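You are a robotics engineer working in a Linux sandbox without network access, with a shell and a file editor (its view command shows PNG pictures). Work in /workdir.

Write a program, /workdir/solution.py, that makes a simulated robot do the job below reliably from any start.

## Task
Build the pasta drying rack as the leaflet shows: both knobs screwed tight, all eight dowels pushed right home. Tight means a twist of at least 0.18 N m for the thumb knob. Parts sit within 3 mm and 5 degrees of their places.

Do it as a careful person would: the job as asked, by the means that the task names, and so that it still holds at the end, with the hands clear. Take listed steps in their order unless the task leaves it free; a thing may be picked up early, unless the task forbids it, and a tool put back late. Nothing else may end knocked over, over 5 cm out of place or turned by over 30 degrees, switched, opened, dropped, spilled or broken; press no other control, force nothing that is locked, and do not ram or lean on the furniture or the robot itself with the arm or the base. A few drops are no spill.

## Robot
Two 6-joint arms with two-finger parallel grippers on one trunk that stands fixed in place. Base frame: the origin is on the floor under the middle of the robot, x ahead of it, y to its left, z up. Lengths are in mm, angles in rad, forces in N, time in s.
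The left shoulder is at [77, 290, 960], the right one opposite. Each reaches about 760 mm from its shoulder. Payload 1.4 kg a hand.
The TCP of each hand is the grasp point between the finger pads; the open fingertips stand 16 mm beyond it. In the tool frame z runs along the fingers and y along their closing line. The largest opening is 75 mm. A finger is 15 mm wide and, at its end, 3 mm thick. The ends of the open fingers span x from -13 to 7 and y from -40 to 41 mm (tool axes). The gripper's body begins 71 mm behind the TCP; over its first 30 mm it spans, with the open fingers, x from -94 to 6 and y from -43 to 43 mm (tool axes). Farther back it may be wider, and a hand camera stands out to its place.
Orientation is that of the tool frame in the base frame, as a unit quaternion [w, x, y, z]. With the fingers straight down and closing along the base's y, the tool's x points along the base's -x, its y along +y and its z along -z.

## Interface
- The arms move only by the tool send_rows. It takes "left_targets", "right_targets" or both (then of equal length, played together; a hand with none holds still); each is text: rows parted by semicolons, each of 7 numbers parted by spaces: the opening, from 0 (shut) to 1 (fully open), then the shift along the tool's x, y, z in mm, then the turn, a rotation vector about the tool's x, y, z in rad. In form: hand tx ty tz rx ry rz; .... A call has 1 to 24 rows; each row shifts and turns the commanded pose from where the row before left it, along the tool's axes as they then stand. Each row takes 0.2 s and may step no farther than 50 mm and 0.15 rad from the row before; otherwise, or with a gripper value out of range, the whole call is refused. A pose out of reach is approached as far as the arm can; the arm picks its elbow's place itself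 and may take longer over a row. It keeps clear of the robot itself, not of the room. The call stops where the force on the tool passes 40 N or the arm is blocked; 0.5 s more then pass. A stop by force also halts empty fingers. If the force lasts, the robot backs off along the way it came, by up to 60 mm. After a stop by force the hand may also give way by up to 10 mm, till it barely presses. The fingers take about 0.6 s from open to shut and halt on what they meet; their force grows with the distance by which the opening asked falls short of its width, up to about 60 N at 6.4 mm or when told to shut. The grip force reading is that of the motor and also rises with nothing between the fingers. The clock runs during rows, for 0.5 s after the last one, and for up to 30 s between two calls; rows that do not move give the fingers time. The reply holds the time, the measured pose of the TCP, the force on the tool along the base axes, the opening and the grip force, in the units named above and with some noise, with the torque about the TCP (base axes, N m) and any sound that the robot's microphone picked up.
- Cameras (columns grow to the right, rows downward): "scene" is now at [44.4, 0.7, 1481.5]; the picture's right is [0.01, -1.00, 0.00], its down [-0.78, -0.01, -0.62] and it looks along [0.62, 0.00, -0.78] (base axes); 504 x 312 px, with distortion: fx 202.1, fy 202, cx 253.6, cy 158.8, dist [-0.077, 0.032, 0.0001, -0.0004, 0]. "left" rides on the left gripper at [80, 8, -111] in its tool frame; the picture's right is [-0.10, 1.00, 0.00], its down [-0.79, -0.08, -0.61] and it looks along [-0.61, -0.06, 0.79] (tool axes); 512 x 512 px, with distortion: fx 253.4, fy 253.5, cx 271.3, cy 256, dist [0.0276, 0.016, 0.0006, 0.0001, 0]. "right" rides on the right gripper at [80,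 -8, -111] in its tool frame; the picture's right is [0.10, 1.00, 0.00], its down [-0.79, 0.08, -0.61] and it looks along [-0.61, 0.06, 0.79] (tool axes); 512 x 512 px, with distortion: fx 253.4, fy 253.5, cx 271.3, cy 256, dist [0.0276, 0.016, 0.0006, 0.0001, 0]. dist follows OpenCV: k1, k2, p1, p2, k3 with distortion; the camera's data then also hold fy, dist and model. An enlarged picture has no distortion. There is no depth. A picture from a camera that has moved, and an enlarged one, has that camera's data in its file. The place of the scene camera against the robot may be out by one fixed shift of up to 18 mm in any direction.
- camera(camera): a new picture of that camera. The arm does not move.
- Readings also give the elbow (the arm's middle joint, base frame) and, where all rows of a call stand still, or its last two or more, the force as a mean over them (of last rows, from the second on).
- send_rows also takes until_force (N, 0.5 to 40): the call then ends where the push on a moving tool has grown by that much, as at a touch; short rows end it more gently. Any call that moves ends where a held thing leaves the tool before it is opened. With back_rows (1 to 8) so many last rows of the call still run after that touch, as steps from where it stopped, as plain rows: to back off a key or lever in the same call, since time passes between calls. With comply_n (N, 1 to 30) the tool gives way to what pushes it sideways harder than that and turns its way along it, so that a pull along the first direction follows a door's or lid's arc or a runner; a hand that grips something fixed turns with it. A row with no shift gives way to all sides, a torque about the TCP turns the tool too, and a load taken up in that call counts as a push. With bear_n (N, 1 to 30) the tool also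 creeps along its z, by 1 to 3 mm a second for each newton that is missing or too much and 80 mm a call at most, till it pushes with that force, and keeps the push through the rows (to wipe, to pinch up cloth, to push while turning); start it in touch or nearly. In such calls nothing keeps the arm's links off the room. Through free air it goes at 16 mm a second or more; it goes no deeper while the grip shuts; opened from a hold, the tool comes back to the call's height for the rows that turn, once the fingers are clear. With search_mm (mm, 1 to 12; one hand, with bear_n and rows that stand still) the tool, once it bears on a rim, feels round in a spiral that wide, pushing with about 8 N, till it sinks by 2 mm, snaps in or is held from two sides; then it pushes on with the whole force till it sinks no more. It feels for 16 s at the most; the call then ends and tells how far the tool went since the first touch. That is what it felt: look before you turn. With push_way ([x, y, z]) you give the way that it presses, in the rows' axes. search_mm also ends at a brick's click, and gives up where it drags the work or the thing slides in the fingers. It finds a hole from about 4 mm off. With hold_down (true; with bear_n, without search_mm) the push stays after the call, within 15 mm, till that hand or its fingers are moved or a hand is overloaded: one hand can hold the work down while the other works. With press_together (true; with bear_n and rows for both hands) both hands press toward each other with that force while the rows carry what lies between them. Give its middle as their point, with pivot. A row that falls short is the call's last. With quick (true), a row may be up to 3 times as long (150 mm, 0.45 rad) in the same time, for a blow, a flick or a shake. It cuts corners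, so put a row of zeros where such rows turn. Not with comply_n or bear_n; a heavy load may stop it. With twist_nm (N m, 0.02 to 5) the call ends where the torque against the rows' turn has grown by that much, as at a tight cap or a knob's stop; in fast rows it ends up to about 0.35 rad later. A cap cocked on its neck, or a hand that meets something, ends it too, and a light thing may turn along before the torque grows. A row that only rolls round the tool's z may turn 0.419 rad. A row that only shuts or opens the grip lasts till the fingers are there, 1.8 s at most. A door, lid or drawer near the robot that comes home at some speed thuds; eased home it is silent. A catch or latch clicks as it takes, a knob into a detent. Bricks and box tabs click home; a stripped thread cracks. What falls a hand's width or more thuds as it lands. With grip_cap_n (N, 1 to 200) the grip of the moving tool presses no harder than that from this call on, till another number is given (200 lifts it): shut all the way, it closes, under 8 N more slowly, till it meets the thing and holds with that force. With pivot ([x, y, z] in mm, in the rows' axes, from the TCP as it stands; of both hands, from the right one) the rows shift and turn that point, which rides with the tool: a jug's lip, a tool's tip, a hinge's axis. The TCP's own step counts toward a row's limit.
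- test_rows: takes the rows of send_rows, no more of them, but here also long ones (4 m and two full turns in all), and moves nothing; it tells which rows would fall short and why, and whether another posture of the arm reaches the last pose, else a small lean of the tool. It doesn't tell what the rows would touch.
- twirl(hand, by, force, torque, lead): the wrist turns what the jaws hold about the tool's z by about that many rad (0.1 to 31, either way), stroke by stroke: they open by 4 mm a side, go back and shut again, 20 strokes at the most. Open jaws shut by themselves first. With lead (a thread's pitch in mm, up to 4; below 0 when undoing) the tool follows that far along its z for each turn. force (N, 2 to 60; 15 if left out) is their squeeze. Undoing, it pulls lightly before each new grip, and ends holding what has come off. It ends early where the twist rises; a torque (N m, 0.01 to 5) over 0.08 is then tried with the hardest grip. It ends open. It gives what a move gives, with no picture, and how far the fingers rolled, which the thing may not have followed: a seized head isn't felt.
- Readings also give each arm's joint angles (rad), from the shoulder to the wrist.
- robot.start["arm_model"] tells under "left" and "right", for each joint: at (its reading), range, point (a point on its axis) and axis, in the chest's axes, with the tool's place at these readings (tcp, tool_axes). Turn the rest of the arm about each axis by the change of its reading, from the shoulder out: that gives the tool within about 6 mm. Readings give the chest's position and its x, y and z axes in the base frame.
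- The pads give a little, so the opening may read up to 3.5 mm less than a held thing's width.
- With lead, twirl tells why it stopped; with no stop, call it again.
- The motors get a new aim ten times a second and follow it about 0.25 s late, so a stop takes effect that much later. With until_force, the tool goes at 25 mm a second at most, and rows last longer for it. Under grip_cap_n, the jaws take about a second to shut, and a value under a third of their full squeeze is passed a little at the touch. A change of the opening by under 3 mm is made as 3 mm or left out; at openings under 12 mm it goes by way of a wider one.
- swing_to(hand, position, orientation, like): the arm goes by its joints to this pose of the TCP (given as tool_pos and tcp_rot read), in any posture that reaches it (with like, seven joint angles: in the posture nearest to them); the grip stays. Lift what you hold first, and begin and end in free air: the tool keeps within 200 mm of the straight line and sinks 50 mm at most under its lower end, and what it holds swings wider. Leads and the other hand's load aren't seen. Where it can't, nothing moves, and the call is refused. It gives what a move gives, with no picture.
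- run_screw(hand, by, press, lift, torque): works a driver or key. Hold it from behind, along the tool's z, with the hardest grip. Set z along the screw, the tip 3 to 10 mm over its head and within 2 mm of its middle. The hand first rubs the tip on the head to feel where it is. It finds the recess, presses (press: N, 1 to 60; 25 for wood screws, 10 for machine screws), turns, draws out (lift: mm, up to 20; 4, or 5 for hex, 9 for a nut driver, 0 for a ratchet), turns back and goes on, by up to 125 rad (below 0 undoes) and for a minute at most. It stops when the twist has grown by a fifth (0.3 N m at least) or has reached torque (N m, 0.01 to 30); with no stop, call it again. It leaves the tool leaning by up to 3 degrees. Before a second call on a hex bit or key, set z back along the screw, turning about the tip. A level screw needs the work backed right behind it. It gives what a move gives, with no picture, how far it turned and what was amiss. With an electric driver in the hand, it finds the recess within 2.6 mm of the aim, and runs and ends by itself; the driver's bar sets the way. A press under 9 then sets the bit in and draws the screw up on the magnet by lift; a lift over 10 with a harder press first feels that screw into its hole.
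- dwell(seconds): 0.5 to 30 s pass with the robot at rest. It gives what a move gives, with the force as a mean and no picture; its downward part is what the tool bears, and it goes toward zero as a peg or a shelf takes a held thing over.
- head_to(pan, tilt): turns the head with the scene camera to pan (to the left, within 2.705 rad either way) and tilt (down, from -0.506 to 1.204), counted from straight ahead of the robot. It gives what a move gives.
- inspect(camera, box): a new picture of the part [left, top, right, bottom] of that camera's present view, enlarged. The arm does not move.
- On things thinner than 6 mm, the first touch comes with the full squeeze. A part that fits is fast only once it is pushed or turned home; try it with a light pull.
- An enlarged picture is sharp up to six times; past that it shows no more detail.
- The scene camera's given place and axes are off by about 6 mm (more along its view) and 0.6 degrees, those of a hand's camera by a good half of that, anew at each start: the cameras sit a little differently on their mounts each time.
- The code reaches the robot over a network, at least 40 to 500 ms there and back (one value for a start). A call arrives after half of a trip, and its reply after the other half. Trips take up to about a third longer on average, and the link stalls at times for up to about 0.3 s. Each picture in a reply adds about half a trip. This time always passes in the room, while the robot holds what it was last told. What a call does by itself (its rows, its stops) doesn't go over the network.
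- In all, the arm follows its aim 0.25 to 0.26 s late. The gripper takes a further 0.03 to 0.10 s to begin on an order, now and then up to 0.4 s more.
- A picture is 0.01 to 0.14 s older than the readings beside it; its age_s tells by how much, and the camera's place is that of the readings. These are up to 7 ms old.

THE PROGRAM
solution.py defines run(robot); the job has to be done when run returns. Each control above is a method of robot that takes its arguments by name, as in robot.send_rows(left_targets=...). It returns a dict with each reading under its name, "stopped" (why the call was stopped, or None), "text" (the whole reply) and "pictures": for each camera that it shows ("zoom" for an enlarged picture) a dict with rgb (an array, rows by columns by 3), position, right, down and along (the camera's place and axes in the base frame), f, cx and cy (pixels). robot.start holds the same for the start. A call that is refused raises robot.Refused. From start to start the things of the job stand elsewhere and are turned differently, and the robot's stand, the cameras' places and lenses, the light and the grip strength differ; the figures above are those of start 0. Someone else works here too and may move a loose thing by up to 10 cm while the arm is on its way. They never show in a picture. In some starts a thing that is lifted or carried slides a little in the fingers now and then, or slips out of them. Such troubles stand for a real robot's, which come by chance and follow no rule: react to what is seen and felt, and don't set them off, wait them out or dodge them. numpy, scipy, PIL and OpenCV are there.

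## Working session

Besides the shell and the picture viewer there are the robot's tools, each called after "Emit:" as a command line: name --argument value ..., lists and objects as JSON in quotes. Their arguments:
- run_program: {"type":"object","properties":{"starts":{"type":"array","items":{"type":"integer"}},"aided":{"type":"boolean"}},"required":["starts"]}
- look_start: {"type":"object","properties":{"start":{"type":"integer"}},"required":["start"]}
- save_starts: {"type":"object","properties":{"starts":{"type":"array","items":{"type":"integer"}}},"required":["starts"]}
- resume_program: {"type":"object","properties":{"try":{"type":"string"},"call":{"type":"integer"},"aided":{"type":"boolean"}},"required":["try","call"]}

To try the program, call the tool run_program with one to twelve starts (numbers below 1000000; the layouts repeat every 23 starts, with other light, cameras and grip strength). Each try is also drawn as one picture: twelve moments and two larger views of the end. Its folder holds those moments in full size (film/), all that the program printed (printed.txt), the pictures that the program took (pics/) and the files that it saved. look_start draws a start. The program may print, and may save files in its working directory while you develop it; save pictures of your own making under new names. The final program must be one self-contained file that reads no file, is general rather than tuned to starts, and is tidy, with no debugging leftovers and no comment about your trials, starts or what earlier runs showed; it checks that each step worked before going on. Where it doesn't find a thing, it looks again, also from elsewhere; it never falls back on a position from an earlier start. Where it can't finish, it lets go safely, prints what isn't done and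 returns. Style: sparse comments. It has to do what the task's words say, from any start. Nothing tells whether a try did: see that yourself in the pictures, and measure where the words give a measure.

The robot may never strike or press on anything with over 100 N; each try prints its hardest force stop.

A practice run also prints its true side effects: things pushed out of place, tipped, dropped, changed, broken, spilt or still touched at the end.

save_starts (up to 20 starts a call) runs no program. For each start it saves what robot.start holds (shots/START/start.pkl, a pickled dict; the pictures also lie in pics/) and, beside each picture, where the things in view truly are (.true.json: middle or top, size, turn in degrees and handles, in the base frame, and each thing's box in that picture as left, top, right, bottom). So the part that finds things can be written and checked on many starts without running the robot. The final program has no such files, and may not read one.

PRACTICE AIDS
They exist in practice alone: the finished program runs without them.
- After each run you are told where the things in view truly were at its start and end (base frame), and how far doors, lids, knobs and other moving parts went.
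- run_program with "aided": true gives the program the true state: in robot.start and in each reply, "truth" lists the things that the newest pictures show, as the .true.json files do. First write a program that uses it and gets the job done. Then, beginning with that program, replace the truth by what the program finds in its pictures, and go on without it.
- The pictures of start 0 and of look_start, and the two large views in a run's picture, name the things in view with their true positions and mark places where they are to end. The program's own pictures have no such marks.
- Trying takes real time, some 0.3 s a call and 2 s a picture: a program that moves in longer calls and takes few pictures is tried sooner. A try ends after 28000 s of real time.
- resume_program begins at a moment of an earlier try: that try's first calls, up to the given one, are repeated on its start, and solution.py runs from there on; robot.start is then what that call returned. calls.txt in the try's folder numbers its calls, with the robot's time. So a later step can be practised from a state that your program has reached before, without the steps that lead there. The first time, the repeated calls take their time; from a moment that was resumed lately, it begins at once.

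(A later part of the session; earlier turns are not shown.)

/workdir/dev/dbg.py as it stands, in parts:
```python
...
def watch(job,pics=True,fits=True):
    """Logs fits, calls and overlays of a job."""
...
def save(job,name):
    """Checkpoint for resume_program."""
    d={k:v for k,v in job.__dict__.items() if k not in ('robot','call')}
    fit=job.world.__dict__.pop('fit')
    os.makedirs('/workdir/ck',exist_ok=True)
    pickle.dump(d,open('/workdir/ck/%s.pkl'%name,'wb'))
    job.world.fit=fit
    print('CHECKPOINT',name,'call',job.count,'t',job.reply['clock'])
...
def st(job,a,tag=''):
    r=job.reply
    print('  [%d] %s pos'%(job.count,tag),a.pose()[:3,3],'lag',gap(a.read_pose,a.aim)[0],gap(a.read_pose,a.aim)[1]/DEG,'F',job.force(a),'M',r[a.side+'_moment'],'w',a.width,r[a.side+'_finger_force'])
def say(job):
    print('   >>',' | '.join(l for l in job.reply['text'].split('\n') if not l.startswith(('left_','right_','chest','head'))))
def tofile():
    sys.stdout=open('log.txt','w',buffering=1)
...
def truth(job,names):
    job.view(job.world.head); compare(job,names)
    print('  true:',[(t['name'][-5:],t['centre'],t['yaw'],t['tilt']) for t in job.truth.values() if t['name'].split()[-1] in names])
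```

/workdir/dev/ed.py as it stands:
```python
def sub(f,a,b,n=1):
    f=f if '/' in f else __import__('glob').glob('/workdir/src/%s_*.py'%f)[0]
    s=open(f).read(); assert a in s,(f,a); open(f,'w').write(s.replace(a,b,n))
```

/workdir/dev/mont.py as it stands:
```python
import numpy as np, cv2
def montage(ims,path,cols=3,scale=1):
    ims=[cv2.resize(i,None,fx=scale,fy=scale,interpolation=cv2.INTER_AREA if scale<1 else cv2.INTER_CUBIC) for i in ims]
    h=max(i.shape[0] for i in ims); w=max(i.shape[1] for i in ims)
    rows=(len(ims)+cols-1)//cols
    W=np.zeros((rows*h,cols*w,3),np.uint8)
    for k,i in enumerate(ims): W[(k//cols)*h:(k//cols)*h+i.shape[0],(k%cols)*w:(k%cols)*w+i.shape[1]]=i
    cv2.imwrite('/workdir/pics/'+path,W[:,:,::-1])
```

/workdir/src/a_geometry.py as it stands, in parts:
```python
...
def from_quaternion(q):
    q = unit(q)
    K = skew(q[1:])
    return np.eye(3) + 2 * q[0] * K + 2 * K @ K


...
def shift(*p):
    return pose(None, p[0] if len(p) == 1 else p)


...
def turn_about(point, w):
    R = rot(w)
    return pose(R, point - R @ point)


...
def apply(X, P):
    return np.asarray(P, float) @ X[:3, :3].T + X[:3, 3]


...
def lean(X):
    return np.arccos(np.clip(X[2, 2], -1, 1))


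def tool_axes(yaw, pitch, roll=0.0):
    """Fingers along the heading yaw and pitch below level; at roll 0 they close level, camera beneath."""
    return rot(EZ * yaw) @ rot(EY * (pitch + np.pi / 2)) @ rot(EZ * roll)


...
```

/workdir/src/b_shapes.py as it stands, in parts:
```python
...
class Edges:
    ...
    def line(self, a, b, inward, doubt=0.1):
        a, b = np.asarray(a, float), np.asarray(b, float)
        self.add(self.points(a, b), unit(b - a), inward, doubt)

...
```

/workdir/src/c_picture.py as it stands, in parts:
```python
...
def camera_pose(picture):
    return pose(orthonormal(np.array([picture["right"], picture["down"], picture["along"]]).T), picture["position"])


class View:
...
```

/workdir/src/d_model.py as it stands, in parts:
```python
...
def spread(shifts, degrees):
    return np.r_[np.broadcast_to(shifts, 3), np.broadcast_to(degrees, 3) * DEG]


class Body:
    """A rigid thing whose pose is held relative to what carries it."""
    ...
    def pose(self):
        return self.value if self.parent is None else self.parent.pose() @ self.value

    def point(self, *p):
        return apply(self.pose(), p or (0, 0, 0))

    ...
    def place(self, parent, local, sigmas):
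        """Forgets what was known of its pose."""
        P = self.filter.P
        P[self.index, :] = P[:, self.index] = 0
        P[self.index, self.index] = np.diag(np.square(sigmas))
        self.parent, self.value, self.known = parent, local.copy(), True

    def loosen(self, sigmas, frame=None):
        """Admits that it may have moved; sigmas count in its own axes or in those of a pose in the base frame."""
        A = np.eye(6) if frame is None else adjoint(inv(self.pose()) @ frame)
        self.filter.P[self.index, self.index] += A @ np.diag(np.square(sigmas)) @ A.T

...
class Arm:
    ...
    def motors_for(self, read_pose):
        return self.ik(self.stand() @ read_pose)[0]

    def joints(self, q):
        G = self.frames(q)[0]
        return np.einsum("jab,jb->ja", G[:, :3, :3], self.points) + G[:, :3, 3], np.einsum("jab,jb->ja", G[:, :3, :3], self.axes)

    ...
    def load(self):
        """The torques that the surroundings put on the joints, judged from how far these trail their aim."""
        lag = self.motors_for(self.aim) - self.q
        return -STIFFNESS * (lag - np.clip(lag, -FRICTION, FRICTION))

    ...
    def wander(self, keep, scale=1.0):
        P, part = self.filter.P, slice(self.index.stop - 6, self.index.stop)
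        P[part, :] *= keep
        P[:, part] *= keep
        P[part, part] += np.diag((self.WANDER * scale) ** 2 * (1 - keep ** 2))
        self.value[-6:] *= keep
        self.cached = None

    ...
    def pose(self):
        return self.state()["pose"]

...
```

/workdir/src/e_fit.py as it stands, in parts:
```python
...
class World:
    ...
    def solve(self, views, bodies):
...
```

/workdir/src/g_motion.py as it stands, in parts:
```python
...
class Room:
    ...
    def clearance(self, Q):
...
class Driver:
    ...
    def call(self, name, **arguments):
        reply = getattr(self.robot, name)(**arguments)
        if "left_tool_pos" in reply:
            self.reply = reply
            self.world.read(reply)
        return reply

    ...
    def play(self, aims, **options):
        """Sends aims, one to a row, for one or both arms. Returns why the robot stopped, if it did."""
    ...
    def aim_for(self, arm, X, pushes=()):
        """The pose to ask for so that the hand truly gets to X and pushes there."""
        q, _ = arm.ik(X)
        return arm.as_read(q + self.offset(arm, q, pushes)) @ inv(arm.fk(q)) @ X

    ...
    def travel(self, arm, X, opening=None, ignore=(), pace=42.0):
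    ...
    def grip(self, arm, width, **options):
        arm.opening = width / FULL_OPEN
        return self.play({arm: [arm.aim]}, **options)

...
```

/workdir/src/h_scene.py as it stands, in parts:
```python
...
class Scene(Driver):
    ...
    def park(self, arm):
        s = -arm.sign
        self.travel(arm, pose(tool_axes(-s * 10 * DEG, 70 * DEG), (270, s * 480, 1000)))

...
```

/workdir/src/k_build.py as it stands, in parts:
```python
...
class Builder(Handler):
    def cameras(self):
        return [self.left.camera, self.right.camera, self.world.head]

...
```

View /workdir/pics/m.png

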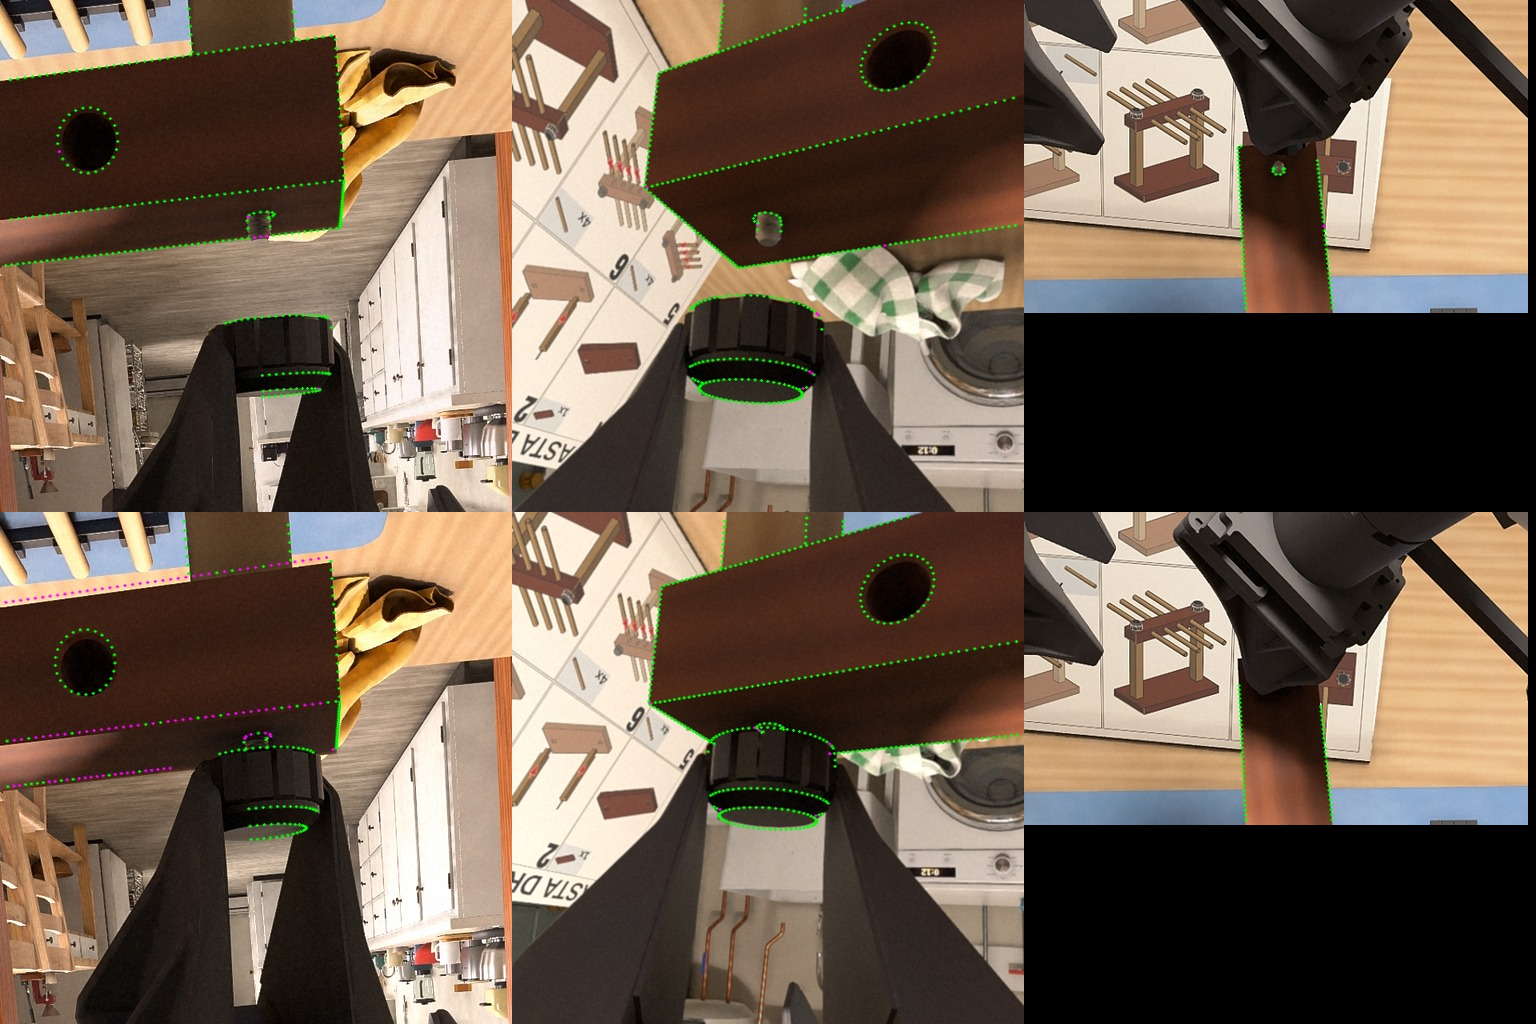

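```bash
cd /workdir/runs/026_start7; ls pics | tail -32; for f in $(ls pics/*zoom.json | tail -13); do python3 -c "
import json,sys
d=json.load(open('$f')); print('$f',{k:d[k] for k in d if k in('position','along','right','age_s','f','cx','cy')})"; done; sed -n 215,235p calls.txt
```

```text
240_zoom.json
240_zoom.png
241_scene.json
241_scene.png
244_zoom.json
244_zoom.png
255_zoom.json
255_zoom.png
256_zoom.json
256_zoom.png
257_zoom.json
257_zoom.png
259_zoom.json
259_zoom.png
260_zoom.json
260_zoom.png
262_zoom.json
262_zoom.png
269_zoom.json
269_zoom.png
270_zoom.json
270_zoom.png
271_zoom.json
271_zoom.png
285_zoom.json
285_zoom.png
286_zoom.json
286_zoom.png
287_zoom.json
287_zoom.png
288_scene.json
288_scene.png
pics/244_zoom.json {'position': [299.2, -200.1, 833.1], 'right': [-0.4921, 0.8691, -0.0512], 'along': [0.8575, 0.4736, -0.2011], 'f': 1139.4, 'cx': 266.3, 'cy': 504.1, 'age_s': 0.078}
pics/255_zoom.json {'position': [306.3, 152.1, 1029.1], 'right': [0.4746, 0.85, -0.2285], 'along': [0.8802, -0.4592, 0.1201], 'f': 909.8, 'cx': 244.5, 'cy': 587.6, 'age_s': 0.094}
pics/256_zoom.json {'position': [450.3, -100.9, 1049.2], 'right': [-0.9282, 0.3653, -0.0712], 'along': [0.3722, 0.9105, -0.1803], 'f': 594.0, 'cx': 254.3, 'cy': 400.6, 'age_s': 0.078}
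pics/257_zoom.json {'position': [40.7, 0.1, 1477.0], 'right': [0.001, -1.0, 0.0], 'along': [0.5829, 0.0006, -0.8125], 'f': 1207.0, 'cx': 273.6, 'cy': 323.1, 'age_s': 0.098}
pics/259_zoom.json {'position': [504.3, 261.8, 1033.7], 'right': [0.9952, -0.0538, 0.0818], 'along': [-0.066, -0.9857, 0.155], 'f': 891.1, 'cx': 225.6, 'cy': 580.8, 'age_s': 0.109}
pics/260_zoom.json {'position': [450.2, -100.7, 1049.2], 'right': [-0.9283, 0.365, -0.0712], 'along': [0.3719, 0.9107, -0.1803], 'f': 594.0, 'cx': 252.0, 'cy': 403.0, 'age_s': 0.097}
pics/262_zoom.json {'position': [40.7, 0.1, 1477.0], 'right': [0.001, -1.0, 0.0], 'along': [0.5829, 0.0006, -0.8125], 'f': 1207.0, 'cx': 273.6, 'cy': 323.1, 'age_s': 0.106}
pics/269_zoom.json {'position': [504.5, 261.9, 1033.8], 'right': [0.9952, -0.0533, 0.0823], 'along': [-0.0657, -0.9857, 0.1552], 'f': 885.2, 'cx': 224.1, 'cy': 590.2, 'age_s': 0.099}
pics/270_zoom.json {'position': [451.0, -98.6, 1032.7], 'right': [-0.9313, 0.3604, -0.0526], 'along': [0.3636, 0.9127, -0.1861], 'f': 563.9, 'cx': 266.5, 'cy': 334.5, 'age_s': 0.1}
pics/271_zoom.json {'position': [40.7, 0.1, 1477.0], 'right': [0.001, -1.0, 0.0], 'along': [0.5829, 0.0006, -0.8125], 'f': 1207.0, 'cx': 273.6, 'cy': 323.1, 'age_s': 0.097}
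pics/285_zoom.json {'position': [504.8, 262.1, 1033.8], 'right': [0.9952, -0.0528, 0.0829], 'along': [-0.0654, -0.9857, 0.1556], 'f': 885.2, 'cx': 227.5, 'cy': 592.1, 'age_s': 0.093}
pics/286_zoom.json {'position': [450.1, -98.4, 1026.6], 'right': [-0.9302, 0.3615, -0.0642], 'along': [0.3672, 0.9146, -0.1693], 'f': 555.8, 'cx': 268.3, 'cy': 316.1, 'age_s': 0.091}
pics/287_zoom.json {'position': [40.6, 0.1, 1477.1], 'right': [0.001, -1.0, 0.0], 'along': [0.583, 0.0006, -0.8125], 'f': 1207.0, 'cx': 273.6, 'cy': 323.1, 'age_s': 0.081}
215 284.5 s send_rows
216 288.2 s send_rows
217 291.8 s send_rows
218 292.1 s inspect
219 292.7 s inspect
220 293.4 s inspect
221 297.0 s send_rows
222 297.4 s inspect
223 298.0 s inspect
224 298.5 s inspect
225 300.1 s send_rows
226 301.1 s send_rows
227 302.2 s send_rows
228 303.4 s send_rows
229 304.5 s send_rows
230 305.5 s send_rows
231 305.9 s inspect
232 306.4 s inspect
233 307.0 s inspect
234 308.5 s send_rows
235 309.5 s send_rows
```

```bash
cd /workdir; cat > solution.py <<'E'
import sys; sys.path.insert(0,'/workdir/dev')
from dbg import *
def run(robot):
    tofile()
    j=load(Builder,robot,'knob7')
    r=robot.inspect(camera='left',box=[100,100,300,300]); print(list(r), r['text'])
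    arm=j.right; post=j.posts[0]; knob=[k for k in j.knobs if k.parent is arm][0]
    top=post.point(0,0,STUD_TOP)
    def look():
        knob.loosen(SLIDES, arm.pose()) if knob.parent is arm else knob.loosen(spread(1,(1,1,0)))
        j.left.wander(0.9)
        j.look([top + EZ * 35, top - EZ * 30], j.cameras(), 30, [knob, j.beam, post])
        print('   knob rel', apply(inv(post.pose()),knob.point())-[0,0,218], 'tilt',lean(knob.pose())/DEG)
        print('  true:',[(t['name'][-5:],t['centre'],t['yaw'],t['tilt']) for t in j.truth.values() if t['name'].split()[-1] in ('knob','beam','post')])
    look()
    X0=shift(0,0,-2)@arm.pose()
    X0=shift(np.r_[(top-knob.point())[:2],0])@X0
    for a0,a1 in ((0,-20),(-20,-40),(-40,-62)):
        aims=[j.aim_for(arm,turn_about(top,EZ*a*DEG)@X0,[(-EZ*2,top)]) for a in np.linspace(a0,a1,6)[1:]]
        j.play({arm:aims}); st(j,arm,'turn'); say(j); look()
    X1=turn_about(top,EZ*-62*DEG)@X0
    for up in (2,6,10,14):
        j.line(arm,shift(0,0,up)@X1); st(j,arm,'up%d'%up); say(j); look()
E
```

```text
(no output)
```

Emit:
resume_program --try "026_start7" --call 249 --aided true

```text
start 7: the program ran to its end; ended at 349 s after 32 calls; force stops 0; side effects: pasta knob is still touched; picture: runs/027_start7/film.png
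truly, at the start (base frame, mm): pasta rack foot middle [460.0, 38.0, 762.0], turned -90.0 degrees; pasta rack post middle [541.0, -91.0, 864.0], turned -90.0 degrees; pasta rack post middle [541.0, -171.0, 864.0], turned -90.0 degrees; pasta rack beam middle [459.0, 193.0, 767.0], turned -90.0 degrees; drying dowel middle [323.0, 337.0, 766.0], turned -180.0 degrees; drying dowel middle [363.0, 338.0, 766.0], turned -180.0 degrees; drying dowel middle [403.0, 338.0, 766.0], turned -180.0 degrees; drying dowel middle [443.0, 338.0, 766.0], turned -180.0 degrees; drying dowel middle [327.0, -263.0, 766.0], turned -180.0 degrees; drying dowel middle [367.0, -262.0, 766.0], turned -180.0 degrees; drying dowel middle [407.0, -262.0, 766.0], turned -180.0 degrees; drying dowel middle [447.0, -262.0, 766.0], turned -180.0 degrees; thumb knob middle [445.0, -124.0, 760.0], turned 164.0 degrees; thumb knob middle [303.0, -111.0, 760.0], turned -24.0 degrees; blue work board middle [440.0, 38.0, 754.0], turned -90.0 degrees
truly, at the end (base frame, mm): pasta rack foot middle [403.0, 21.0, 762.0], turned -86.0 degrees; pasta rack post middle [503.0, 29.0, 869.0], turned -88.0 degrees; pasta rack post middle [304.0, 14.0, 866.0], turned -86.0 degrees; pasta rack beam middle [404.0, 22.0, 959.0], turned -86.0 degrees; drying dowel middle [323.0, 337.0, 766.0], turned -180.0 degrees; drying dowel middle [363.0, 338.0, 766.0], turned -180.0 degrees; drying dowel middle [403.0, 338.0, 766.0], turned -180.0 degrees; drying dowel middle [443.0, 338.0, 766.0], turned -180.0 degrees; drying dowel middle [327.0, -263.0, 766.0], turned -180.0 degrees; drying dowel middle [367.0, -262.0, 766.0], turned -180.0 degrees; drying dowel middle [407.0, -262.0, 766.0], turned -180.0 degrees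; drying dowel middle [447.0, -262.0, 766.0], turned -180.0 degrees; thumb knob middle [504.0, 29.0, 989.0], turned 140.0 degrees; thumb knob middle [303.0, -111.0, 760.0], turned -24.0 degrees; blue work board middle [440.0, 38.0, 754.0], turned -90.0 degrees; pasta rack leaflet middle [753.0, 162.0, 873.0], turned -97.0 degrees
```

```bash
cd /workdir; cat runs/027_start7/log.txt | cut -c1-260
```

```text
LOADED knob7 call 249 t 320.6 robot t 322.9
['stopped', 'text', '2.59 times; it has an f, cx and cy of its own', 'truth', 'pictures'] 2.59 times; it has an f, cx and cy of its own
  fit59 [252] l4+r2+s5 t=321 (0.3s) s=2.9 kn:0.97/113 be:0.98/384 po:0.97/33
   knob rel [-0.19 -0.05  6.37] tilt 0.18620358333864837
  true: [(' post', [503.0, 29.0, 866.0], -86.0, 0), (' post', [303.0, 14.0, 866.0], -86.0, 0), (' beam', [403.0, 21.0, 957.0], -86.0, 0), (' knob', [503.0, 29.0, 986.0], -158.0, 0), (' knob', [303.0, -111.0, 760.0], -24.0, 0)]
  [253] turn pos [503.13  18.18 995.97] lag [ -6.79  -2.43 -16.28] [-1.82  2.26 -0.25] F [7.9 5.5 6.3] M [-0.14, 0.08, 0.13] w 30.3 50.8
   >> clock: 327.4 | right joints allow a turn about the tool's z of: [2.094, -1.92]
  fit60 [256] l4+r2+s5 t=327 (0.2s) s=3.0 kn:0.95/104 be:0.97/378 po:0.97/26
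   knob rel [-0.31 -0.05  6.33] tilt 0.3735852198360394
  true: [(' post', [503.0, 28.0, 866.0], -86.0, 0), (' post', [303.0, 14.0, 866.0], -86.0, 0), (' beam', [404.0, 21.0, 957.0], -86.0, 0), (' knob', [503.0, 29.0, 986.0], -178.0, 0), (' knob', [303.0, -111.0, 760.0], -24.0, 0), (' post', [503.0, 29.0, 866.0], -
  [257] turn pos [500.9   20.75 995.81] lag [ -4.56  -4.36 -15.51] [-1.94  2.45 -0.42] F [6.7 5.5 6.8] M [-0.08, 0.15, 0.12] w 30.3 50.7
   >> clock: 331.2 | right joints allow a turn about the tool's z of: [1.92, -2.269]
  fit61 [260] l4+r2+s5 t=331 (0.2s) s=1.3 kn:0.93/95 be:0.97/345 po:0.95/16
   knob rel [-0.7   0.22  6.38] tilt 0.41107752262719405
  true: [(' post', [503.0, 28.0, 866.0], -87.0, 0), (' post', [303.0, 14.0, 866.0], -86.0, 0), (' beam', [404.0, 21.0, 957.0], -86.0, 0), (' knob', [503.0, 28.0, 986.0], 163.0, 0), (' knob', [303.0, -111.0, 760.0], -24.0, 0)]
  [261] turn pos [500.49  21.33 995.23] lag [ -4.02  -1.68 -13.58] [-1.62  2.21 -0.09] F [-6.  -6.2 -2.2] M [0.0, -0.06, 0.07] w 30.3 51.0
   >> clock: 335.1 | right joints allow a turn about the tool's z of: [1.396, -0.698]
  fit62 [264] l4+r2+s5 t=335 (0.2s) s=2.5 kn:0.95/87 be:0.94/268 po:1.00/13
   knob rel [-1.02  0.4   6.16] tilt 0.8058480050827458
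  true: [(' post', [503.0, 28.0, 866.0], -87.0, 0), (' post', [303.0, 14.0, 866.0], -86.0, 0), (' beam', [404.0, 21.0, 957.0], -86.0, 0), (' knob', [503.0, 27.0, 986.0], 140.0, 0), (' knob', [303.0, -111.0, 760.0], -24.0, 0)]
  [265] up2 pos [499.94  22.87 996.01] lag [ 1.28 -0.69 -0.26] [-0.38  0.06 -0.21] F [2.7 1.4 2.5] M [0.03, 0.04, 0.07] w 30.3 50.8
   >> clock: 338.1 | right joints allow a turn about the tool's z of: [1.396, -0.873]
  fit63 [268] l4+r2+s5 t=338 (0.2s) s=1.8 kn:0.95/86 be:0.95/268 po:1.00/13
   knob rel [-0.91  0.42  6.17] tilt 1.0322528303422485
  true: [(' post', [503.0, 28.0, 866.0], -87.0, 0), (' post', [303.0, 14.0, 866.0], -86.0, 0), (' beam', [404.0, 21.0, 957.0], -86.0, 0), (' knob', [503.0, 27.0, 986.0], 140.0, 0), (' knob', [303.0, -111.0, 760.0], -24.0, 0)]
  [269] up6 pos [500.49  23.3  995.36] lag [ 0.47 -0.75  4.18] [-0.07 -0.06 -0.15] F [-3.9 -3.8 -3.2] M [0.1, -0.14, 0.02] w 30.3 51.0
   >> clock: 341.0 | right joints allow a turn about the tool's z of: [1.396, -0.873]
  fit64 [272] l4+r2+s5 t=341 (0.2s) s=2.6 kn:0.97/86 be:0.96/268 po:1.00/12
   knob rel [-0.19  0.54  6.13] tilt 1.256703935762183
  true: [(' post', [503.0, 28.0, 866.0], -87.0, 0), (' post', [304.0, 14.0, 866.0], -86.0, 0), (' beam', [404.0, 21.0, 957.0], -86.0, 0), (' knob', [504.0, 28.0, 986.0], 140.0, 0), (' knob', [303.0, -111.0, 760.0], -24.0, 0), (' post', [303.0, 14.0, 866.0], -8
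  [273] up10 pos [501.45  23.17 996.2 ] lag [ 0.14 -1.42  7.35] [ 0.15 -0.25  0.04] F [-2.8 -3.6 -4.5] M [0.1, -0.14, 0.07] w 30.3 50.3
   >> clock: 344.0 | right joints allow a turn about the tool's z of: [1.396, -1.047]
  fit65 [276] l4+r2+s5 t=344 (0.2s) s=2.6 kn:0.96/86 be:0.97/268 po:0.93/13
   knob rel [0.17 0.55 6.2 ] tilt 1.6891685417503508
  true: [(' post', [503.0, 28.0, 866.0], -87.0, 0), (' post', [304.0, 14.0, 866.0], -86.0, 0), (' beam', [405.0, 21.0, 957.0], -86.0, 0), (' knob', [504.0, 29.0, 986.0], 140.0, 1), (' knob', [303.0, -111.0, 760.0], -24.0, 0)]
  [277] up14 pos [501.47  23.58 998.59] lag [-0.47 -1.01  9.  ] [ 0.25 -0.4   0.  ] F [-1.8 -2.  -3.1] M [0.13, -0.21, 0.04] w 30.3 50.2
   >> clock: 346.9 | right joints allow a turn about the tool's z of: [1.396, -1.222]
  fit66 [280] l4+r2+s5 t=347 (0.2s) s=2.4 kn:0.94/88 be:0.55/289 po:0.83/17
   knob rel [-0.09  1.7   8.71] tilt 1.9051327818165567
  true: [(' post', [503.0, 29.0, 869.0], -88.0, 1), (' post', [304.0, 14.0, 866.0], -86.0, 0), (' beam', [404.0, 22.0, 959.0], -86.0, 1), (' knob', [504.0, 29.0, 989.0], 140.0, 1), (' knob', [303.0, -111.0, 760.0], -24.0, 0)]
```

```bash
cd /workdir
cat > /tmp/e.py <<'E'
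from ed import sub
sub('d','''        mount = inv(self.tool) @ camera_pose(start["pictures"][side])
        self.camera = Body(filt, self, mount, spread((2.1, 2.1, 3.7), 0.25), name=side)
''','''        self.mount = inv(self.tool) @ camera_pose(start["pictures"][side])
        self.camera = Body(filt, self, self.mount, spread((2.1, 2.1, 3.7), 0.25), name=side)
''')
sub('d','''        lag = self.motors_for(self.aim) - self.q
        return -STIFFNESS * (lag - np.clip(lag, -FRICTION, FRICTION))

    def read(self, reply):
        q = np.array(reply[self.side + "_joint angles"])[JOINTS]
        self.slack''','''        lag = self.lag()
        return -STIFFNESS * (lag - np.clip(lag, -FRICTION, FRICTION))

    def lag(self):
        return self.motors_for(self.aim) - self.motors_for(self.read_pose)

    def read(self, reply):
        self.width = reply[self.side + "_grip_width"]
        self.moved_to(np.array(reply[self.side + "_joint angles"])[JOINTS],
                      pose(from_quaternion(reply[self.side + "_tcp_rot"]), reply[self.side + "_tool_pos"]))

    def read_camera(self, picture):
        X = camera_pose(picture) @ inv(self.mount)
        self.moved_to(self.q + self.motors_for(X) - self.motors_for(self.read_pose), X)

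    def moved_to(self, q, read_pose):
        self.slack''')
sub('d','''        self.q, self.width = q, reply[self.side + "_grip_width"]
        self.read_pose = pose(from_quaternion(reply[self.side + "_tcp_rot"]), reply[self.side + "_tool_pos"])
        self.cached = None
''','''        self.q, self.read_pose, self.cached = q, read_pose, None
''')
sub('g','''        return View(picture, camera)
''','''        if camera.parent is not None:
            camera.parent.read_camera(picture)
        return View(picture, camera)
''')
E
PYTHONPATH=/workdir/dev python3 /tmp/e.py
cat > solution.py <<'E'
import sys; sys.path.insert(0,'/workdir/dev')
from dbg import *
def wrench(arm,point):
    P,A=arm.joints(arm.q)
    J=np.vstack([np.cross(A,point-P).T/1000,A.T])
    return np.linalg.solve(J.T,STIFFNESS*arm.lag())
def run(robot):
    tofile()
    j=load(Builder,robot,'knob7')
    for a in (j.left,j.right): a.mount=inv(a.tool)@camera_pose(pickle.load(open('/workdir/shots/7/start.pkl','rb'))['pictures'][a.side])
    arm=j.right; post=j.posts[0]; knob=[k for k in j.knobs if k.parent is arm][0]
    top=post.point(0,0,STUD_TOP)
    def tr(): print('  true:',sorted({(t['name'][-5:],tuple(t['centre']),t['yaw'],t['tilt']) for t in j.truth.values() if t['name'].split()[-1] in ('knob','beam','post') and t['centre'][0]>350}))
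    def look():
        knob.loosen(spread((0.05,0.05,0.5),0)); j.foot.loosen(NUDGED); j.truth={}
        j.look([top + EZ * 25, top - EZ * 30], [arm.camera], 30, [knob, j.beam, post])
        print('   gap', knob.value[2,3]-218); tr()
    X0=shift(np.r_[(top-knob.point())[:2],0])@arm.pose()
    j.play({arm:[j.aim_for(arm,turn_about(top,EZ*a*DEG)@X0,[(-EZ*2,top)]) for a in np.linspace(0,-62,12)[1:]]})
    X1=turn_about(top,EZ*-62*DEG)@X0
    z=arm.pose()[2,3]; j.line(arm,shift(0,0,9)@X1); print('rose',arm.pose()[2,3]-z)
    j.line(arm,shift(0,0,1)@X1)
    j.grip(arm,46); knob.place(post,shift(0,0,223.8),spread((0.1,0.1,0.2),(0.3,0.3,0)))
    j.park(j.left)
    def hand(yaw,pitch,h):
        R=tool_axes(yaw,pitch); return pose(R,post.point(0,0,218+h+4)-R@(6,0,16))
    room=j.room(arm,ignore=[knob],width=46)
    yaws=np.arange(-60,150,3)*DEG
    for p in (30,35,40,45,50):
        Q,m=arm.ik(np.array([hand(y,p*DEG,0) for y in yaws])); c=room.clearance(Q)
        Q2,_=arm.ik(np.array([hand(y,(p-4)*DEG,0) for y in yaws])); c2=room.clearance(Q2)
        g=(m>0.06)&(c>2)&(c2>2); print(p,''.join('#' if x else '.' for x in g),yaws[g].min()/DEG,yaws[g].max()/DEG, c.max())
        if p==40: lo,hi=yaws[g].min(),yaws[g].max()
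    p=40*DEG; trim=np.zeros(3)
    j.line(arm,hand(lo,p,8),10)
    for k in range(30):
        h=knob.value[2,3]-218
        n=int((hi-lo)/0.12)+1
        j.play({arm:[j.aim_for(arm,shift(trim+EZ*4*(i<n-2))@hand(y,p,h)) for i,y in enumerate(np.linspace(lo,hi,n+1)[1:])]})
        look()
        d,w=gap(arm.pose(),hand(hi,p,h)); trim+=0.6*d; print(k,'miss',d,w/DEG,'trim',trim)
        if knob.value[2,3]-218<0.9: break
        j.grip(arm,0)
        j.play({arm:[j.aim_for(arm,hand(y,p,h)) for y in np.linspace(hi,lo,n+1)[1:]]}); st(j,arm,'end'); print('    wrench',wrench(arm,top))
        j.grip(arm,46); knob.value[2,3]-=(hi-lo)/2/np.pi
        print('    after opening',gap(arm.pose(),hand(lo,p,h))[0])
    j.span=lo,hi; j.trim=trim
    save(j,'knob7b')
E
```

```text
(no output)
```

Emit:
resume_program --try "026_start7" --call 249 --aided true

```text
start 7: the program ran to its end; ended at 594 s after 138 calls; force stops 0; side effects: none; picture: runs/028_start7/film.png
truly, at the start (base frame, mm): pasta rack foot middle [460.0, 38.0, 762.0], turned -90.0 degrees; pasta rack post middle [541.0, -91.0, 864.0], turned -90.0 degrees; pasta rack post middle [541.0, -171.0, 864.0], turned -90.0 degrees; pasta rack beam middle [459.0, 193.0, 767.0], turned -90.0 degrees; drying dowel middle [323.0, 337.0, 766.0], turned -180.0 degrees; drying dowel middle [363.0, 338.0, 766.0], turned -180.0 degrees; drying dowel middle [403.0, 338.0, 766.0], turned -180.0 degrees; drying dowel middle [443.0, 338.0, 766.0], turned -180.0 degrees; drying dowel middle [327.0, -263.0, 766.0], turned -180.0 degrees; drying dowel middle [367.0, -262.0, 766.0], turned -180.0 degrees; drying dowel middle [407.0, -262.0, 766.0], turned -180.0 degrees; drying dowel middle [447.0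, -262.0, 766.0], turned -180.0 degrees; thumb knob middle [445.0, -124.0, 760.0], turned 164.0 degrees; thumb knob middle [303.0, -111.0, 760.0], turned -24.0 degrees; blue work board middle [440.0, 38.0, 754.0], turned -90.0 degrees
truly, at the end (base frame, mm): pasta rack foot middle [403.0, 21.0, 762.0], turned -86.0 degrees; pasta rack post middle [503.0, 28.0, 866.0], turned -88.0 degrees; pasta rack post middle [303.0, 14.0, 866.0], turned -87.0 degrees; pasta rack beam middle [403.0, 22.0, 957.0], turned -86.0 degrees; drying dowel middle [323.0, 337.0, 766.0], turned -180.0 degrees; drying dowel middle [363.0, 338.0, 766.0], turned -180.0 degrees; drying dowel middle [403.0, 338.0, 766.0], turned -180.0 degrees; drying dowel middle [443.0, 338.0, 766.0], turned -180.0 degrees; drying dowel middle [327.0, -263.0, 766.0], turned -180.0 degrees; drying dowel middle [367.0, -262.0, 766.0], turned -180.0 degrees; drying dowel middle [407.0, -262.0, 766.0], turned -180.0 degrees; drying dowel middle [447.0, -262.0, 766.0], turned -180.0 degrees; thumb knob middle [503.0, 28.0, 981.0], turned 90.0 degrees; thumb knob middle [303.0, -111.0, 760.0], turned -24.0 degrees; blue work board middle [440.0, 38.0, 754.0], turned -90.0 degrees; pasta rack leaflet middle [753.0, 162.0, 873.0], turned -97.0 degrees
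```

```bash
cd /workdir; cat runs/028_start7/log.txt | cut -c1-200 | (head -40; echo ...; tail -30); grep gap runs/028_start7/log.txt | tr '\n' ' '
```

```text
LOADED knob7 call 249 t 320.6 robot t 322.9
rose 1.1801878035836353
30 ...........................###########################................ 21.0 99.0 7.733057476844948
35 ...........................##########################................. 21.0 96.0 5.686062433510152
40 ..........................#########################................... 18.0 90.0 4.618843100469176
45 ......................###########################..................... 6.0 84.0 4.677509818132421
50 ...................############################....................... -3.0 78.0 4.753420480671949
  fit59 [257] r2 t=339 (0.2s) s=1.8 kn:0.97/86 be:0.97/198 po:0.71/20
   gap 6.116860904244817
  true: [(' beam', (403.0, 21.0, 957.0), -86.0, 0), (' knob', (503.0, 28.0, 986.0), 140.0, 0), (' post', (503.0, 28.0, 866.0), -87.0, 0)]
0 miss [ 0.16 -0.46 -1.34] [-0.17  0.3   0.23] trim [ 0.1  -0.28 -0.81]
  [259] end pos [498.1   17.63 997.59] lag [ 0.3  -0.35 -1.07] [-0.18  0.3  -0.42] F [-5.8 -5.2 -0.5] M [0.06, -0.08, 0.14] w 30.3 51.2
    wrench [ 4.76  4.68  3.13 -1.17  1.66 -0.51]
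    after opening [-0.82  1.35 -1.18]
  fit60 [262] r2 t=349 (0.2s) s=1.1 kn:0.99/86 be:0.98/198 po:1.00/18
   gap 5.905357419928492
  true: [(' beam', (403.0, 21.0, 957.0), -86.0, 0), (' knob', (503.0, 28.0, 986.0), 69.0, 0), (' post', (503.0, 28.0, 866.0), -88.0, 0)]
1 miss [ 1.83 -2.34 -0.27] [-0.06  0.48  0.32] trim [ 1.19 -1.68 -0.97]
  [264] end pos [499.57  16.61 997.64] lag [-1.21  0.49 -0.87] [-0.23  0.17 -0.21] F [-6.3 -5.7  0.8] M [0.09, -0.22, 0.09] w 30.4 50.8
    wrench [ 1.02  2.08  1.06 -0.5   0.48 -0.29]
    after opening [-1.96  1.8  -1.03]
  fit61 [267] r2 t=359 (0.1s) s=1.8 kn:0.90/86 be:0.98/195 po:0.70/18
   gap 5.7720113317939195
  true: [(' beam', (403.0, 21.0, 957.0), -86.0, 0), (' knob', (503.0, 28.0, 985.0), -2.0, 0), (' post', (503.0, 28.0, 866.0), -88.0, 0)]
2 miss [-0.58 -0.86 -0.15] [-0.08  0.59  0.41] trim [ 0.84 -2.2  -1.06]
  [269] end pos [497.98  17.36 997.47] lag [-0.45 -0.6  -1.06] [-0.26  0.16 -0.13] F [5.8 3.8 1. ] M [-0.01, 0.0, 0.11] w 30.8 50.9
    wrench [ 0.53  0.74  0.39 -0.2   0.22 -0.11]
    after opening [-1.62  1.38  0.02]
  fit62 [272] r2 t=368 (0.2s) s=1.0 kn:0.97/86 be:0.98/195 po:0.47/18
   gap 5.510535027049656
  true: [(' beam', (403.0, 21.0, 957.0), -86.0, 0), (' knob', (503.0, 28.0, 985.0), -74.0, 0), (' post', (503.0, 28.0, 866.0), -88.0, 0)]
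3 miss [ 1.36 -0.22 -0.35] [-0.07  0.21  0.48] trim [ 1.66 -2.32 -1.27]
  [274] end pos [497.29  17.83 997.39] lag [ 0.17 -1.02 -1.01] [-0.44  0.16 -0.51] F [5.7 4.5 1.3] M [0.01, 0.07, 0.11] w 29.9 50.8
    wrench [ 3.6   3.92  2.56 -1.02  1.29 -0.47]
    after opening [-1.31  1.06 -0.53]
  fit63 [277] r2 t=378 (0.2s) s=0.9 kn:0.95/86 be:0.98/193 po:0.36/18
   gap 5.35236102042839
  true: [(' beam', (403.0, 21.0, 957.0), -86.0, 0), (' knob', (503.0, 28.0, 985.0), -145.0, 0), (' post', (503.0, 28.0, 866.0), -88.0, 0)]
4 miss [-0.13  1.03 -1.84] [-0.03  0.17  0.29] trim [ 1.58 -1.71 -2.38]
  [279] end pos [497.37  18.54 998.63] lag [ 0.42 -1.67 -2.48] [-0.13 -0.33 -0.53] F [ 2.1  1.  -0.8] M [0.04, -0.07, 0.13] w 29.9 51.2
...
22 miss [-2.16  0.62 -0.16] [-0.11  0.38  0.39] trim [ 0.28 -3.51 -3.99]
  [369] end pos [498.95  18.42 993.11] lag [-1.18 -0.83 -0.3 ] [ 0.18 -0.37 -0.25] F [-7.1 -6.2 -4.1] M [0.12, -0.21, 0.12] w 29.9 51.0
    wrench [-10.97  -9.44  -7.13   2.4   -3.66   0.75]
    after opening [-2.68  1.29 -0.41]
  fit82 [372] r2 t=564 (0.1s) s=1.1 kn:0.98/86 be:0.99/191 po:0.87/15
   gap 1.4483184658683683
  true: [(' beam', (404.0, 21.0, 957.0), -86.0, 0), (' knob', (503.0, 28.0, 981.0), -57.0, 0), (' post', (503.0, 28.0, 866.0), -88.0, 0)]
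23 miss [ 0.44 -1.28 -1.25] [-0.2   0.19  0.1 ] trim [ 0.54 -4.28 -4.74]
  [374] end pos [500.58  19.18 994.  ] lag [-1.97 -1.42 -0.98] [ 0.09 -0.32 -0.59] F [-3.  -3.6 -0.4] M [0.02, -0.11, 0.08] w 30.8 51.4
    wrench [-13.35 -10.93  -8.46   2.8   -4.36   0.76]
    after opening [-3.91  0.4  -3.43]
  fit83 [377] r2 t=574 (0.1s) s=0.7 kn:0.98/85 be:0.98/187 po:0.93/15
   gap 1.242290965464747
  true: [(' beam', (404.0, 21.0, 957.0), -86.0, 0), (' knob', (503.0, 28.0, 981.0), -128.0, 0), (' post', (503.0, 28.0, 866.0), -88.0, 0)]
24 miss [ 0.29  1.06 -0.01] [-0.06  0.16  0.17] trim [ 0.71 -3.65 -4.74]
  [379] end pos [499.77  18.74 993.84] lag [-1.18 -1.25 -1.19] [ 0.09 -0.65 -0.24] F [6.5 5.6 3.2] M [-0.14, 0.14, 0.1] w 30.4 50.8
    wrench [-16.21 -14.07 -11.06   3.6   -5.54   1.14]
    after opening [-2.85  1.1  -1.22]
  fit84 [382] r2 t=584 (0.1s) s=1.1 kn:0.99/85 be:0.99/186 po:1.00/17
   gap 1.0705783953290222
  true: [(' beam', (403.0, 21.0, 957.0), -86.0, 0), (' knob', (503.0, 28.0, 981.0), 161.0, 0), (' post', (503.0, 28.0, 866.0), -88.0, 0)]
25 miss [-0.78  0.65 -0.37] [-0.15  0.31  0.27] trim [ 0.24 -3.26 -4.96]
  [384] end pos [498.19  17.58 993.36] lag [ 0.51 -0.34 -0.74] [ 0.24 -0.58 -0.52] F [3.8 2.1 1.6] M [-0.01, -0.03, 0.06] w 30.3 51.5
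    wrench [-8.47 -7.08 -6.24  1.91 -3.02  0.5 ]
    after opening [-2.1   1.68 -3.07]
  fit85 [387] r2 t=593 (0.2s) s=0.8 kn:0.97/86 be:0.97/186 po:0.13/15
   gap 0.8329340177365339
  true: [(' beam', (403.0, 22.0, 957.0), -86.0, 0), (' knob', (503.0, 28.0, 981.0), 90.0, 0), (' post', (503.0, 28.0, 866.0), -88.0, 0)]
26 miss [-0.06 -0.53  0.81] [-0.14  0.17  0.4 ] trim [ 0.21 -3.58 -4.47]
CHECKPOINT knob7b call 387 t 593.3
   gap 6.116860904244817    gap 5.905357419928492    gap 5.7720113317939195    gap 5.510535027049656    gap 5.35236102042839    gap 4.978777873427276    gap 4.8243490989217435    gap 4.60470023156978    gap 4.4208973284504225    gap 4.22973351759029    gap 4.032031542438546    gap 3.874951329545297    gap 3.602607477748336    gap 3.479181069900335    gap 3.2669526536010665    gap 3.054254726683922    gap 2.8820995317483096    gap 2.6711842463678863    gap 2.4873106419820488    gap 2.2510690615339968    gap 2.0773203678135985    gap 1.8847603134235555    gap 1.7092224734697652    gap 1.4483184658683683    gap 1.242290965464747    gap 1.0705783953290222    gap 0.8329340177365339 
```

```bash
cd /workdir; grep -E "miss" runs/028_start7/log.txt | cut -c1-120; grep -E "end pos" runs/028_start7/log.txt | cut -c1-100;  sed -n 262,266p runs/028_start7/calls.txt; ls runs/028_start7
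```

```text
0 miss [ 0.16 -0.46 -1.34] [-0.17  0.3   0.23] trim [ 0.1  -0.28 -0.81]
1 miss [ 1.83 -2.34 -0.27] [-0.06  0.48  0.32] trim [ 1.19 -1.68 -0.97]
2 miss [-0.58 -0.86 -0.15] [-0.08  0.59  0.41] trim [ 0.84 -2.2  -1.06]
3 miss [ 1.36 -0.22 -0.35] [-0.07  0.21  0.48] trim [ 1.66 -2.32 -1.27]
4 miss [-0.13  1.03 -1.84] [-0.03  0.17  0.29] trim [ 1.58 -1.71 -2.38]
5 miss [0.86 0.58 0.74] [0.16 0.18 0.39] trim [ 2.09 -1.36 -1.93]
6 miss [-1.27 -1.43  0.21] [-0.13  0.21  0.36] trim [ 1.33 -2.21 -1.8 ]
7 miss [ 0.23 -0.81 -0.42] [0.01 0.18 0.22] trim [ 1.47 -2.7  -2.06]
8 miss [-0.03 -1.52  0.04] [-0.15  0.36  0.31] trim [ 1.45 -3.61 -2.03]
9 miss [ 0.19 -0.1   0.93] [-0.3   0.43  0.14] trim [ 1.57 -3.67 -1.47]
10 miss [ 0.59  0.17 -0.7 ] [-0.14  0.3   0.22] trim [ 1.92 -3.57 -1.89]
11 miss [-1.62  0.62 -0.26] [0.07 0.12 0.47] trim [ 0.95 -3.2  -2.05]
12 miss [ 1.06 -0.07 -1.2 ] [-0.1   0.07  0.16] trim [ 1.58 -3.24 -2.77]
13 miss [-1.29 -1.37 -0.95] [-0.27  0.28  0.16] trim [ 0.81 -4.06 -3.33]
14 miss [0.09 0.98 0.64] [-0.1   0.17  0.24] trim [ 0.86 -3.47 -2.95]
15 miss [ 1.38 -0.22 -0.13] [-0.1   0.22  0.45] trim [ 1.69 -3.6  -3.03]
16 miss [-0.88  0.06  0.3 ] [0.08 0.06 0.31] trim [ 1.16 -3.56 -2.85]
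17 miss [ 0.76  0.35 -1.44] [0.04 0.13 0.27] trim [ 1.61 -3.35 -3.71]
18 miss [-1.09  0.8   0.77] [-0.03  0.16  0.25] trim [ 0.96 -2.87 -3.25]
19 miss [ 0.11 -1.19 -1.02] [-0.18  0.26  0.21] trim [ 1.03 -3.58 -3.86]
20 miss [-0.44 -0.07 -0.72] [-0.23  0.21  0.14] trim [ 0.77 -3.63 -4.29]
21 miss [ 1.34 -0.42  0.67] [-0.07  0.24  0.3 ] trim [ 1.57 -3.88 -3.89]
22 miss [-2.16  0.62 -0.16] [-0.11  0.38  0.39] trim [ 0.28 -3.51 -3.99]
23 miss [ 0.44 -1.28 -1.25] [-0.2   0.19  0.1 ] trim [ 0.54 -4.28 -4.74]
24 miss [ 0.29  1.06 -0.01] [-0.06  0.16  0.17] trim [ 0.71 -3.65 -4.74]
25 miss [-0.78  0.65 -0.37] [-0.15  0.31  0.27] trim [ 0.24 -3.26 -4.96]
26 miss [-0.06 -0.53  0.81] [-0.14  0.17  0.4 ] trim [ 0.21 -3.58 -4.47]
  [259] end pos [498.1   17.63 997.59] lag [ 0.3  -0.35 -1.07] [-0.18  0.3  -0.42] F [-5.8 -5.2 -0.5
  [264] end pos [499.57  16.61 997.64] lag [-1.21  0.49 -0.87] [-0.23  0.17 -0.21] F [-6.3 -5.7  0.8
  [269] end pos [497.98  17.36 997.47] lag [-0.45 -0.6  -1.06] [-0.26  0.16 -0.13] F [5.8 3.8 1. ] M
  [274] end pos [497.29  17.83 997.39] lag [ 0.17 -1.02 -1.01] [-0.44  0.16 -0.51] F [5.7 4.5 1.3] M
  [279] end pos [497.37  18.54 998.63] lag [ 0.42 -1.67 -2.48] [-0.13 -0.33 -0.53] F [ 2.1  1.  -0.8
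  [284] end pos [497.15  17.46 995.89] lag [0.85 0.52 0.36] [-0.34 -0.05 -0.3 ] F [-3.  -1.9 -2.8] M
  [289] end pos [498.47  19.18 996.63] lag [-0.97 -1.21 -0.81] [-0.05  0.32 -0.26] F [-7.3 -6.6 -2.4
  [294] end pos [498.39  18.88 995.73] lag [-0.67 -0.83  0.17] [-0.21  0.16 -0.32] F [-0.8 -1.7 -1.5
  [299] end pos [499.48  18.35 995.43] lag [-1.51 -0.4   0.13] [-0.19  0.1  -0.15] F [-4.7 -4.5 -3. 
  [304] end pos [498.84  19.06 994.44] lag [-0.78 -1.19  0.85] [ 0.19 -0.28 -0.36] F [-8.  -8.3 -3.6
  [309] end pos [498.48  19.14 995.85] lag [-0.39 -1.29 -0.73] [-0.03 -0.06 -0.21] F [ 2.2 -0.1  0. 
  [314] end pos [498.12  18.97 995.35] lag [ 0.   -1.6  -0.27] [ 0.2  -0.17 -0.12] F [-3.7 -4.5 -2.6
  [319] end pos [498.39  19.07 996.34] lag [-0.66 -0.49 -1.53] [-0.32 -0.02 -0.25] F [4.1 3.1 0.9] M
  [324] end pos [499.81  19.25 995.3 ] lag [-1.86 -1.51 -0.96] [-0.14  0.07 -0.25] F [4.  2.1 0.3] M
  [329] end pos [498.61  18.3  992.89] lag [-0.88 -0.62  1.35] [ 0.03 -0.16 -0.54] F [-3.  -3.5 -1.2
  [334] end pos [499.    18.64 994.76] lag [-0.79 -0.92 -0.6 ] [-0.45 -0.03 -0.41] F [3.6 2.  1.7] M
  [339] end pos [499.26  19.16 993.22] lag [-1.45 -1.61  0.59] [ 0.09 -0.23 -0.16] F [-8.5 -7.8 -4.6
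  [344] end pos [499.76  19.18 995.35] lag [-1.27 -1.56 -1.42] [-0.25 -0.26 -0.23] F [-3.2 -4.5 -2.3
  [349] end pos [497.92  18.7  992.82] lag [ 0.01 -1.2   0.72] [ 0.26 -0.23 -0.47] F [-4.6 -4.3 -1.6
  [354] end pos [498.84  18.93 994.17] lag [-0.95 -1.44 -0.95] [-0.18 -0.19 -0.41] F [-7.8 -7.7 -5.3
  [359] end pos [499.71  17.43 994.11] lag [-1.47  0.43 -0.67] [ 0.1  -0.32 -0.32] F [-7.9 -7.1 -2.8
  [364] end pos [499.01  18.08 991.82] lag [-0.67 -0.48  1.07] [-0.08 -0.47 -0.27] F [-5.8 -6.6 -4. 
  [369] end pos [498.95  18.42 993.11] lag [-1.18 -0.83 -0.3 ] [ 0.18 -0.37 -0.25] F [-7.1 -6.2 -4.1
  [374] end pos [500.58  19.18 994.  ] lag [-1.97 -1.42 -0.98] [ 0.09 -0.32 -0.59] F [-3.  -3.6 -0.4
  [379] end pos [499.77  18.74 993.84] lag [-1.18 -1.25 -1.19] [ 0.09 -0.65 -0.24] F [6.5 5.6 3.2] M
  [384] end pos [498.19  17.58 993.36] lag [ 0.51 -0.34 -0.74] [ 0.24 -0.58 -0.52] F [3.8 2.1 1.6] M
262 349.6 s inspect
263 351.2 s send_rows
264 354.4 s send_rows
265 355.6 s send_rows
266 358.7 s send_rows
calls.txt
film
film.png
log.txt
ov
pics
printed.txt
solution.py
```

```bash
cd /workdir; cat > solution.py <<'E'
import sys; sys.path.insert(0,'/workdir/dev')
from dbg import *
def run(robot):
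    tofile()
    j=Builder(robot); watch(j)
    arm=j.left
    def hand(yaw,p=40*DEG):
        R=tool_axes(yaw,p); return pose(R,(470,90,1050))
    j.park(j.right)
    lo,hi=-10*DEG,-70*DEG
    j.travel(arm,hand(lo))
    def sync():
        X=arm.aim; q=Rotation.from_matrix(X[:3,:3]).as_quat()
        try:
            r=j.call('swing_to',hand=arm.side,position=X[:3,3].tolist(),orientation=[q[3],*q[:3]]); print(r['text'].replace('\n',' | '))
        except robot.Refused as e: print('refused',e)
    for k in range(60):
        out=[]
        for a,b in ((lo,hi),(hi,lo)):
            j.play({arm:[j.aim_for(arm,hand(y)) for y in np.linspace(a,b,10)[1:]]})
            d,w=gap(arm.read_pose,arm.aim); out.append('%s %s'%(d.round(1),(w/DEG).round(2)))
        print(k,*out, (arm.lag()/DEG).round(1))
        if k in (45,52): sync(); d,w=gap(arm.read_pose,arm.aim); print('synced',d,w/DEG)
E
```

```text
(no output)
```

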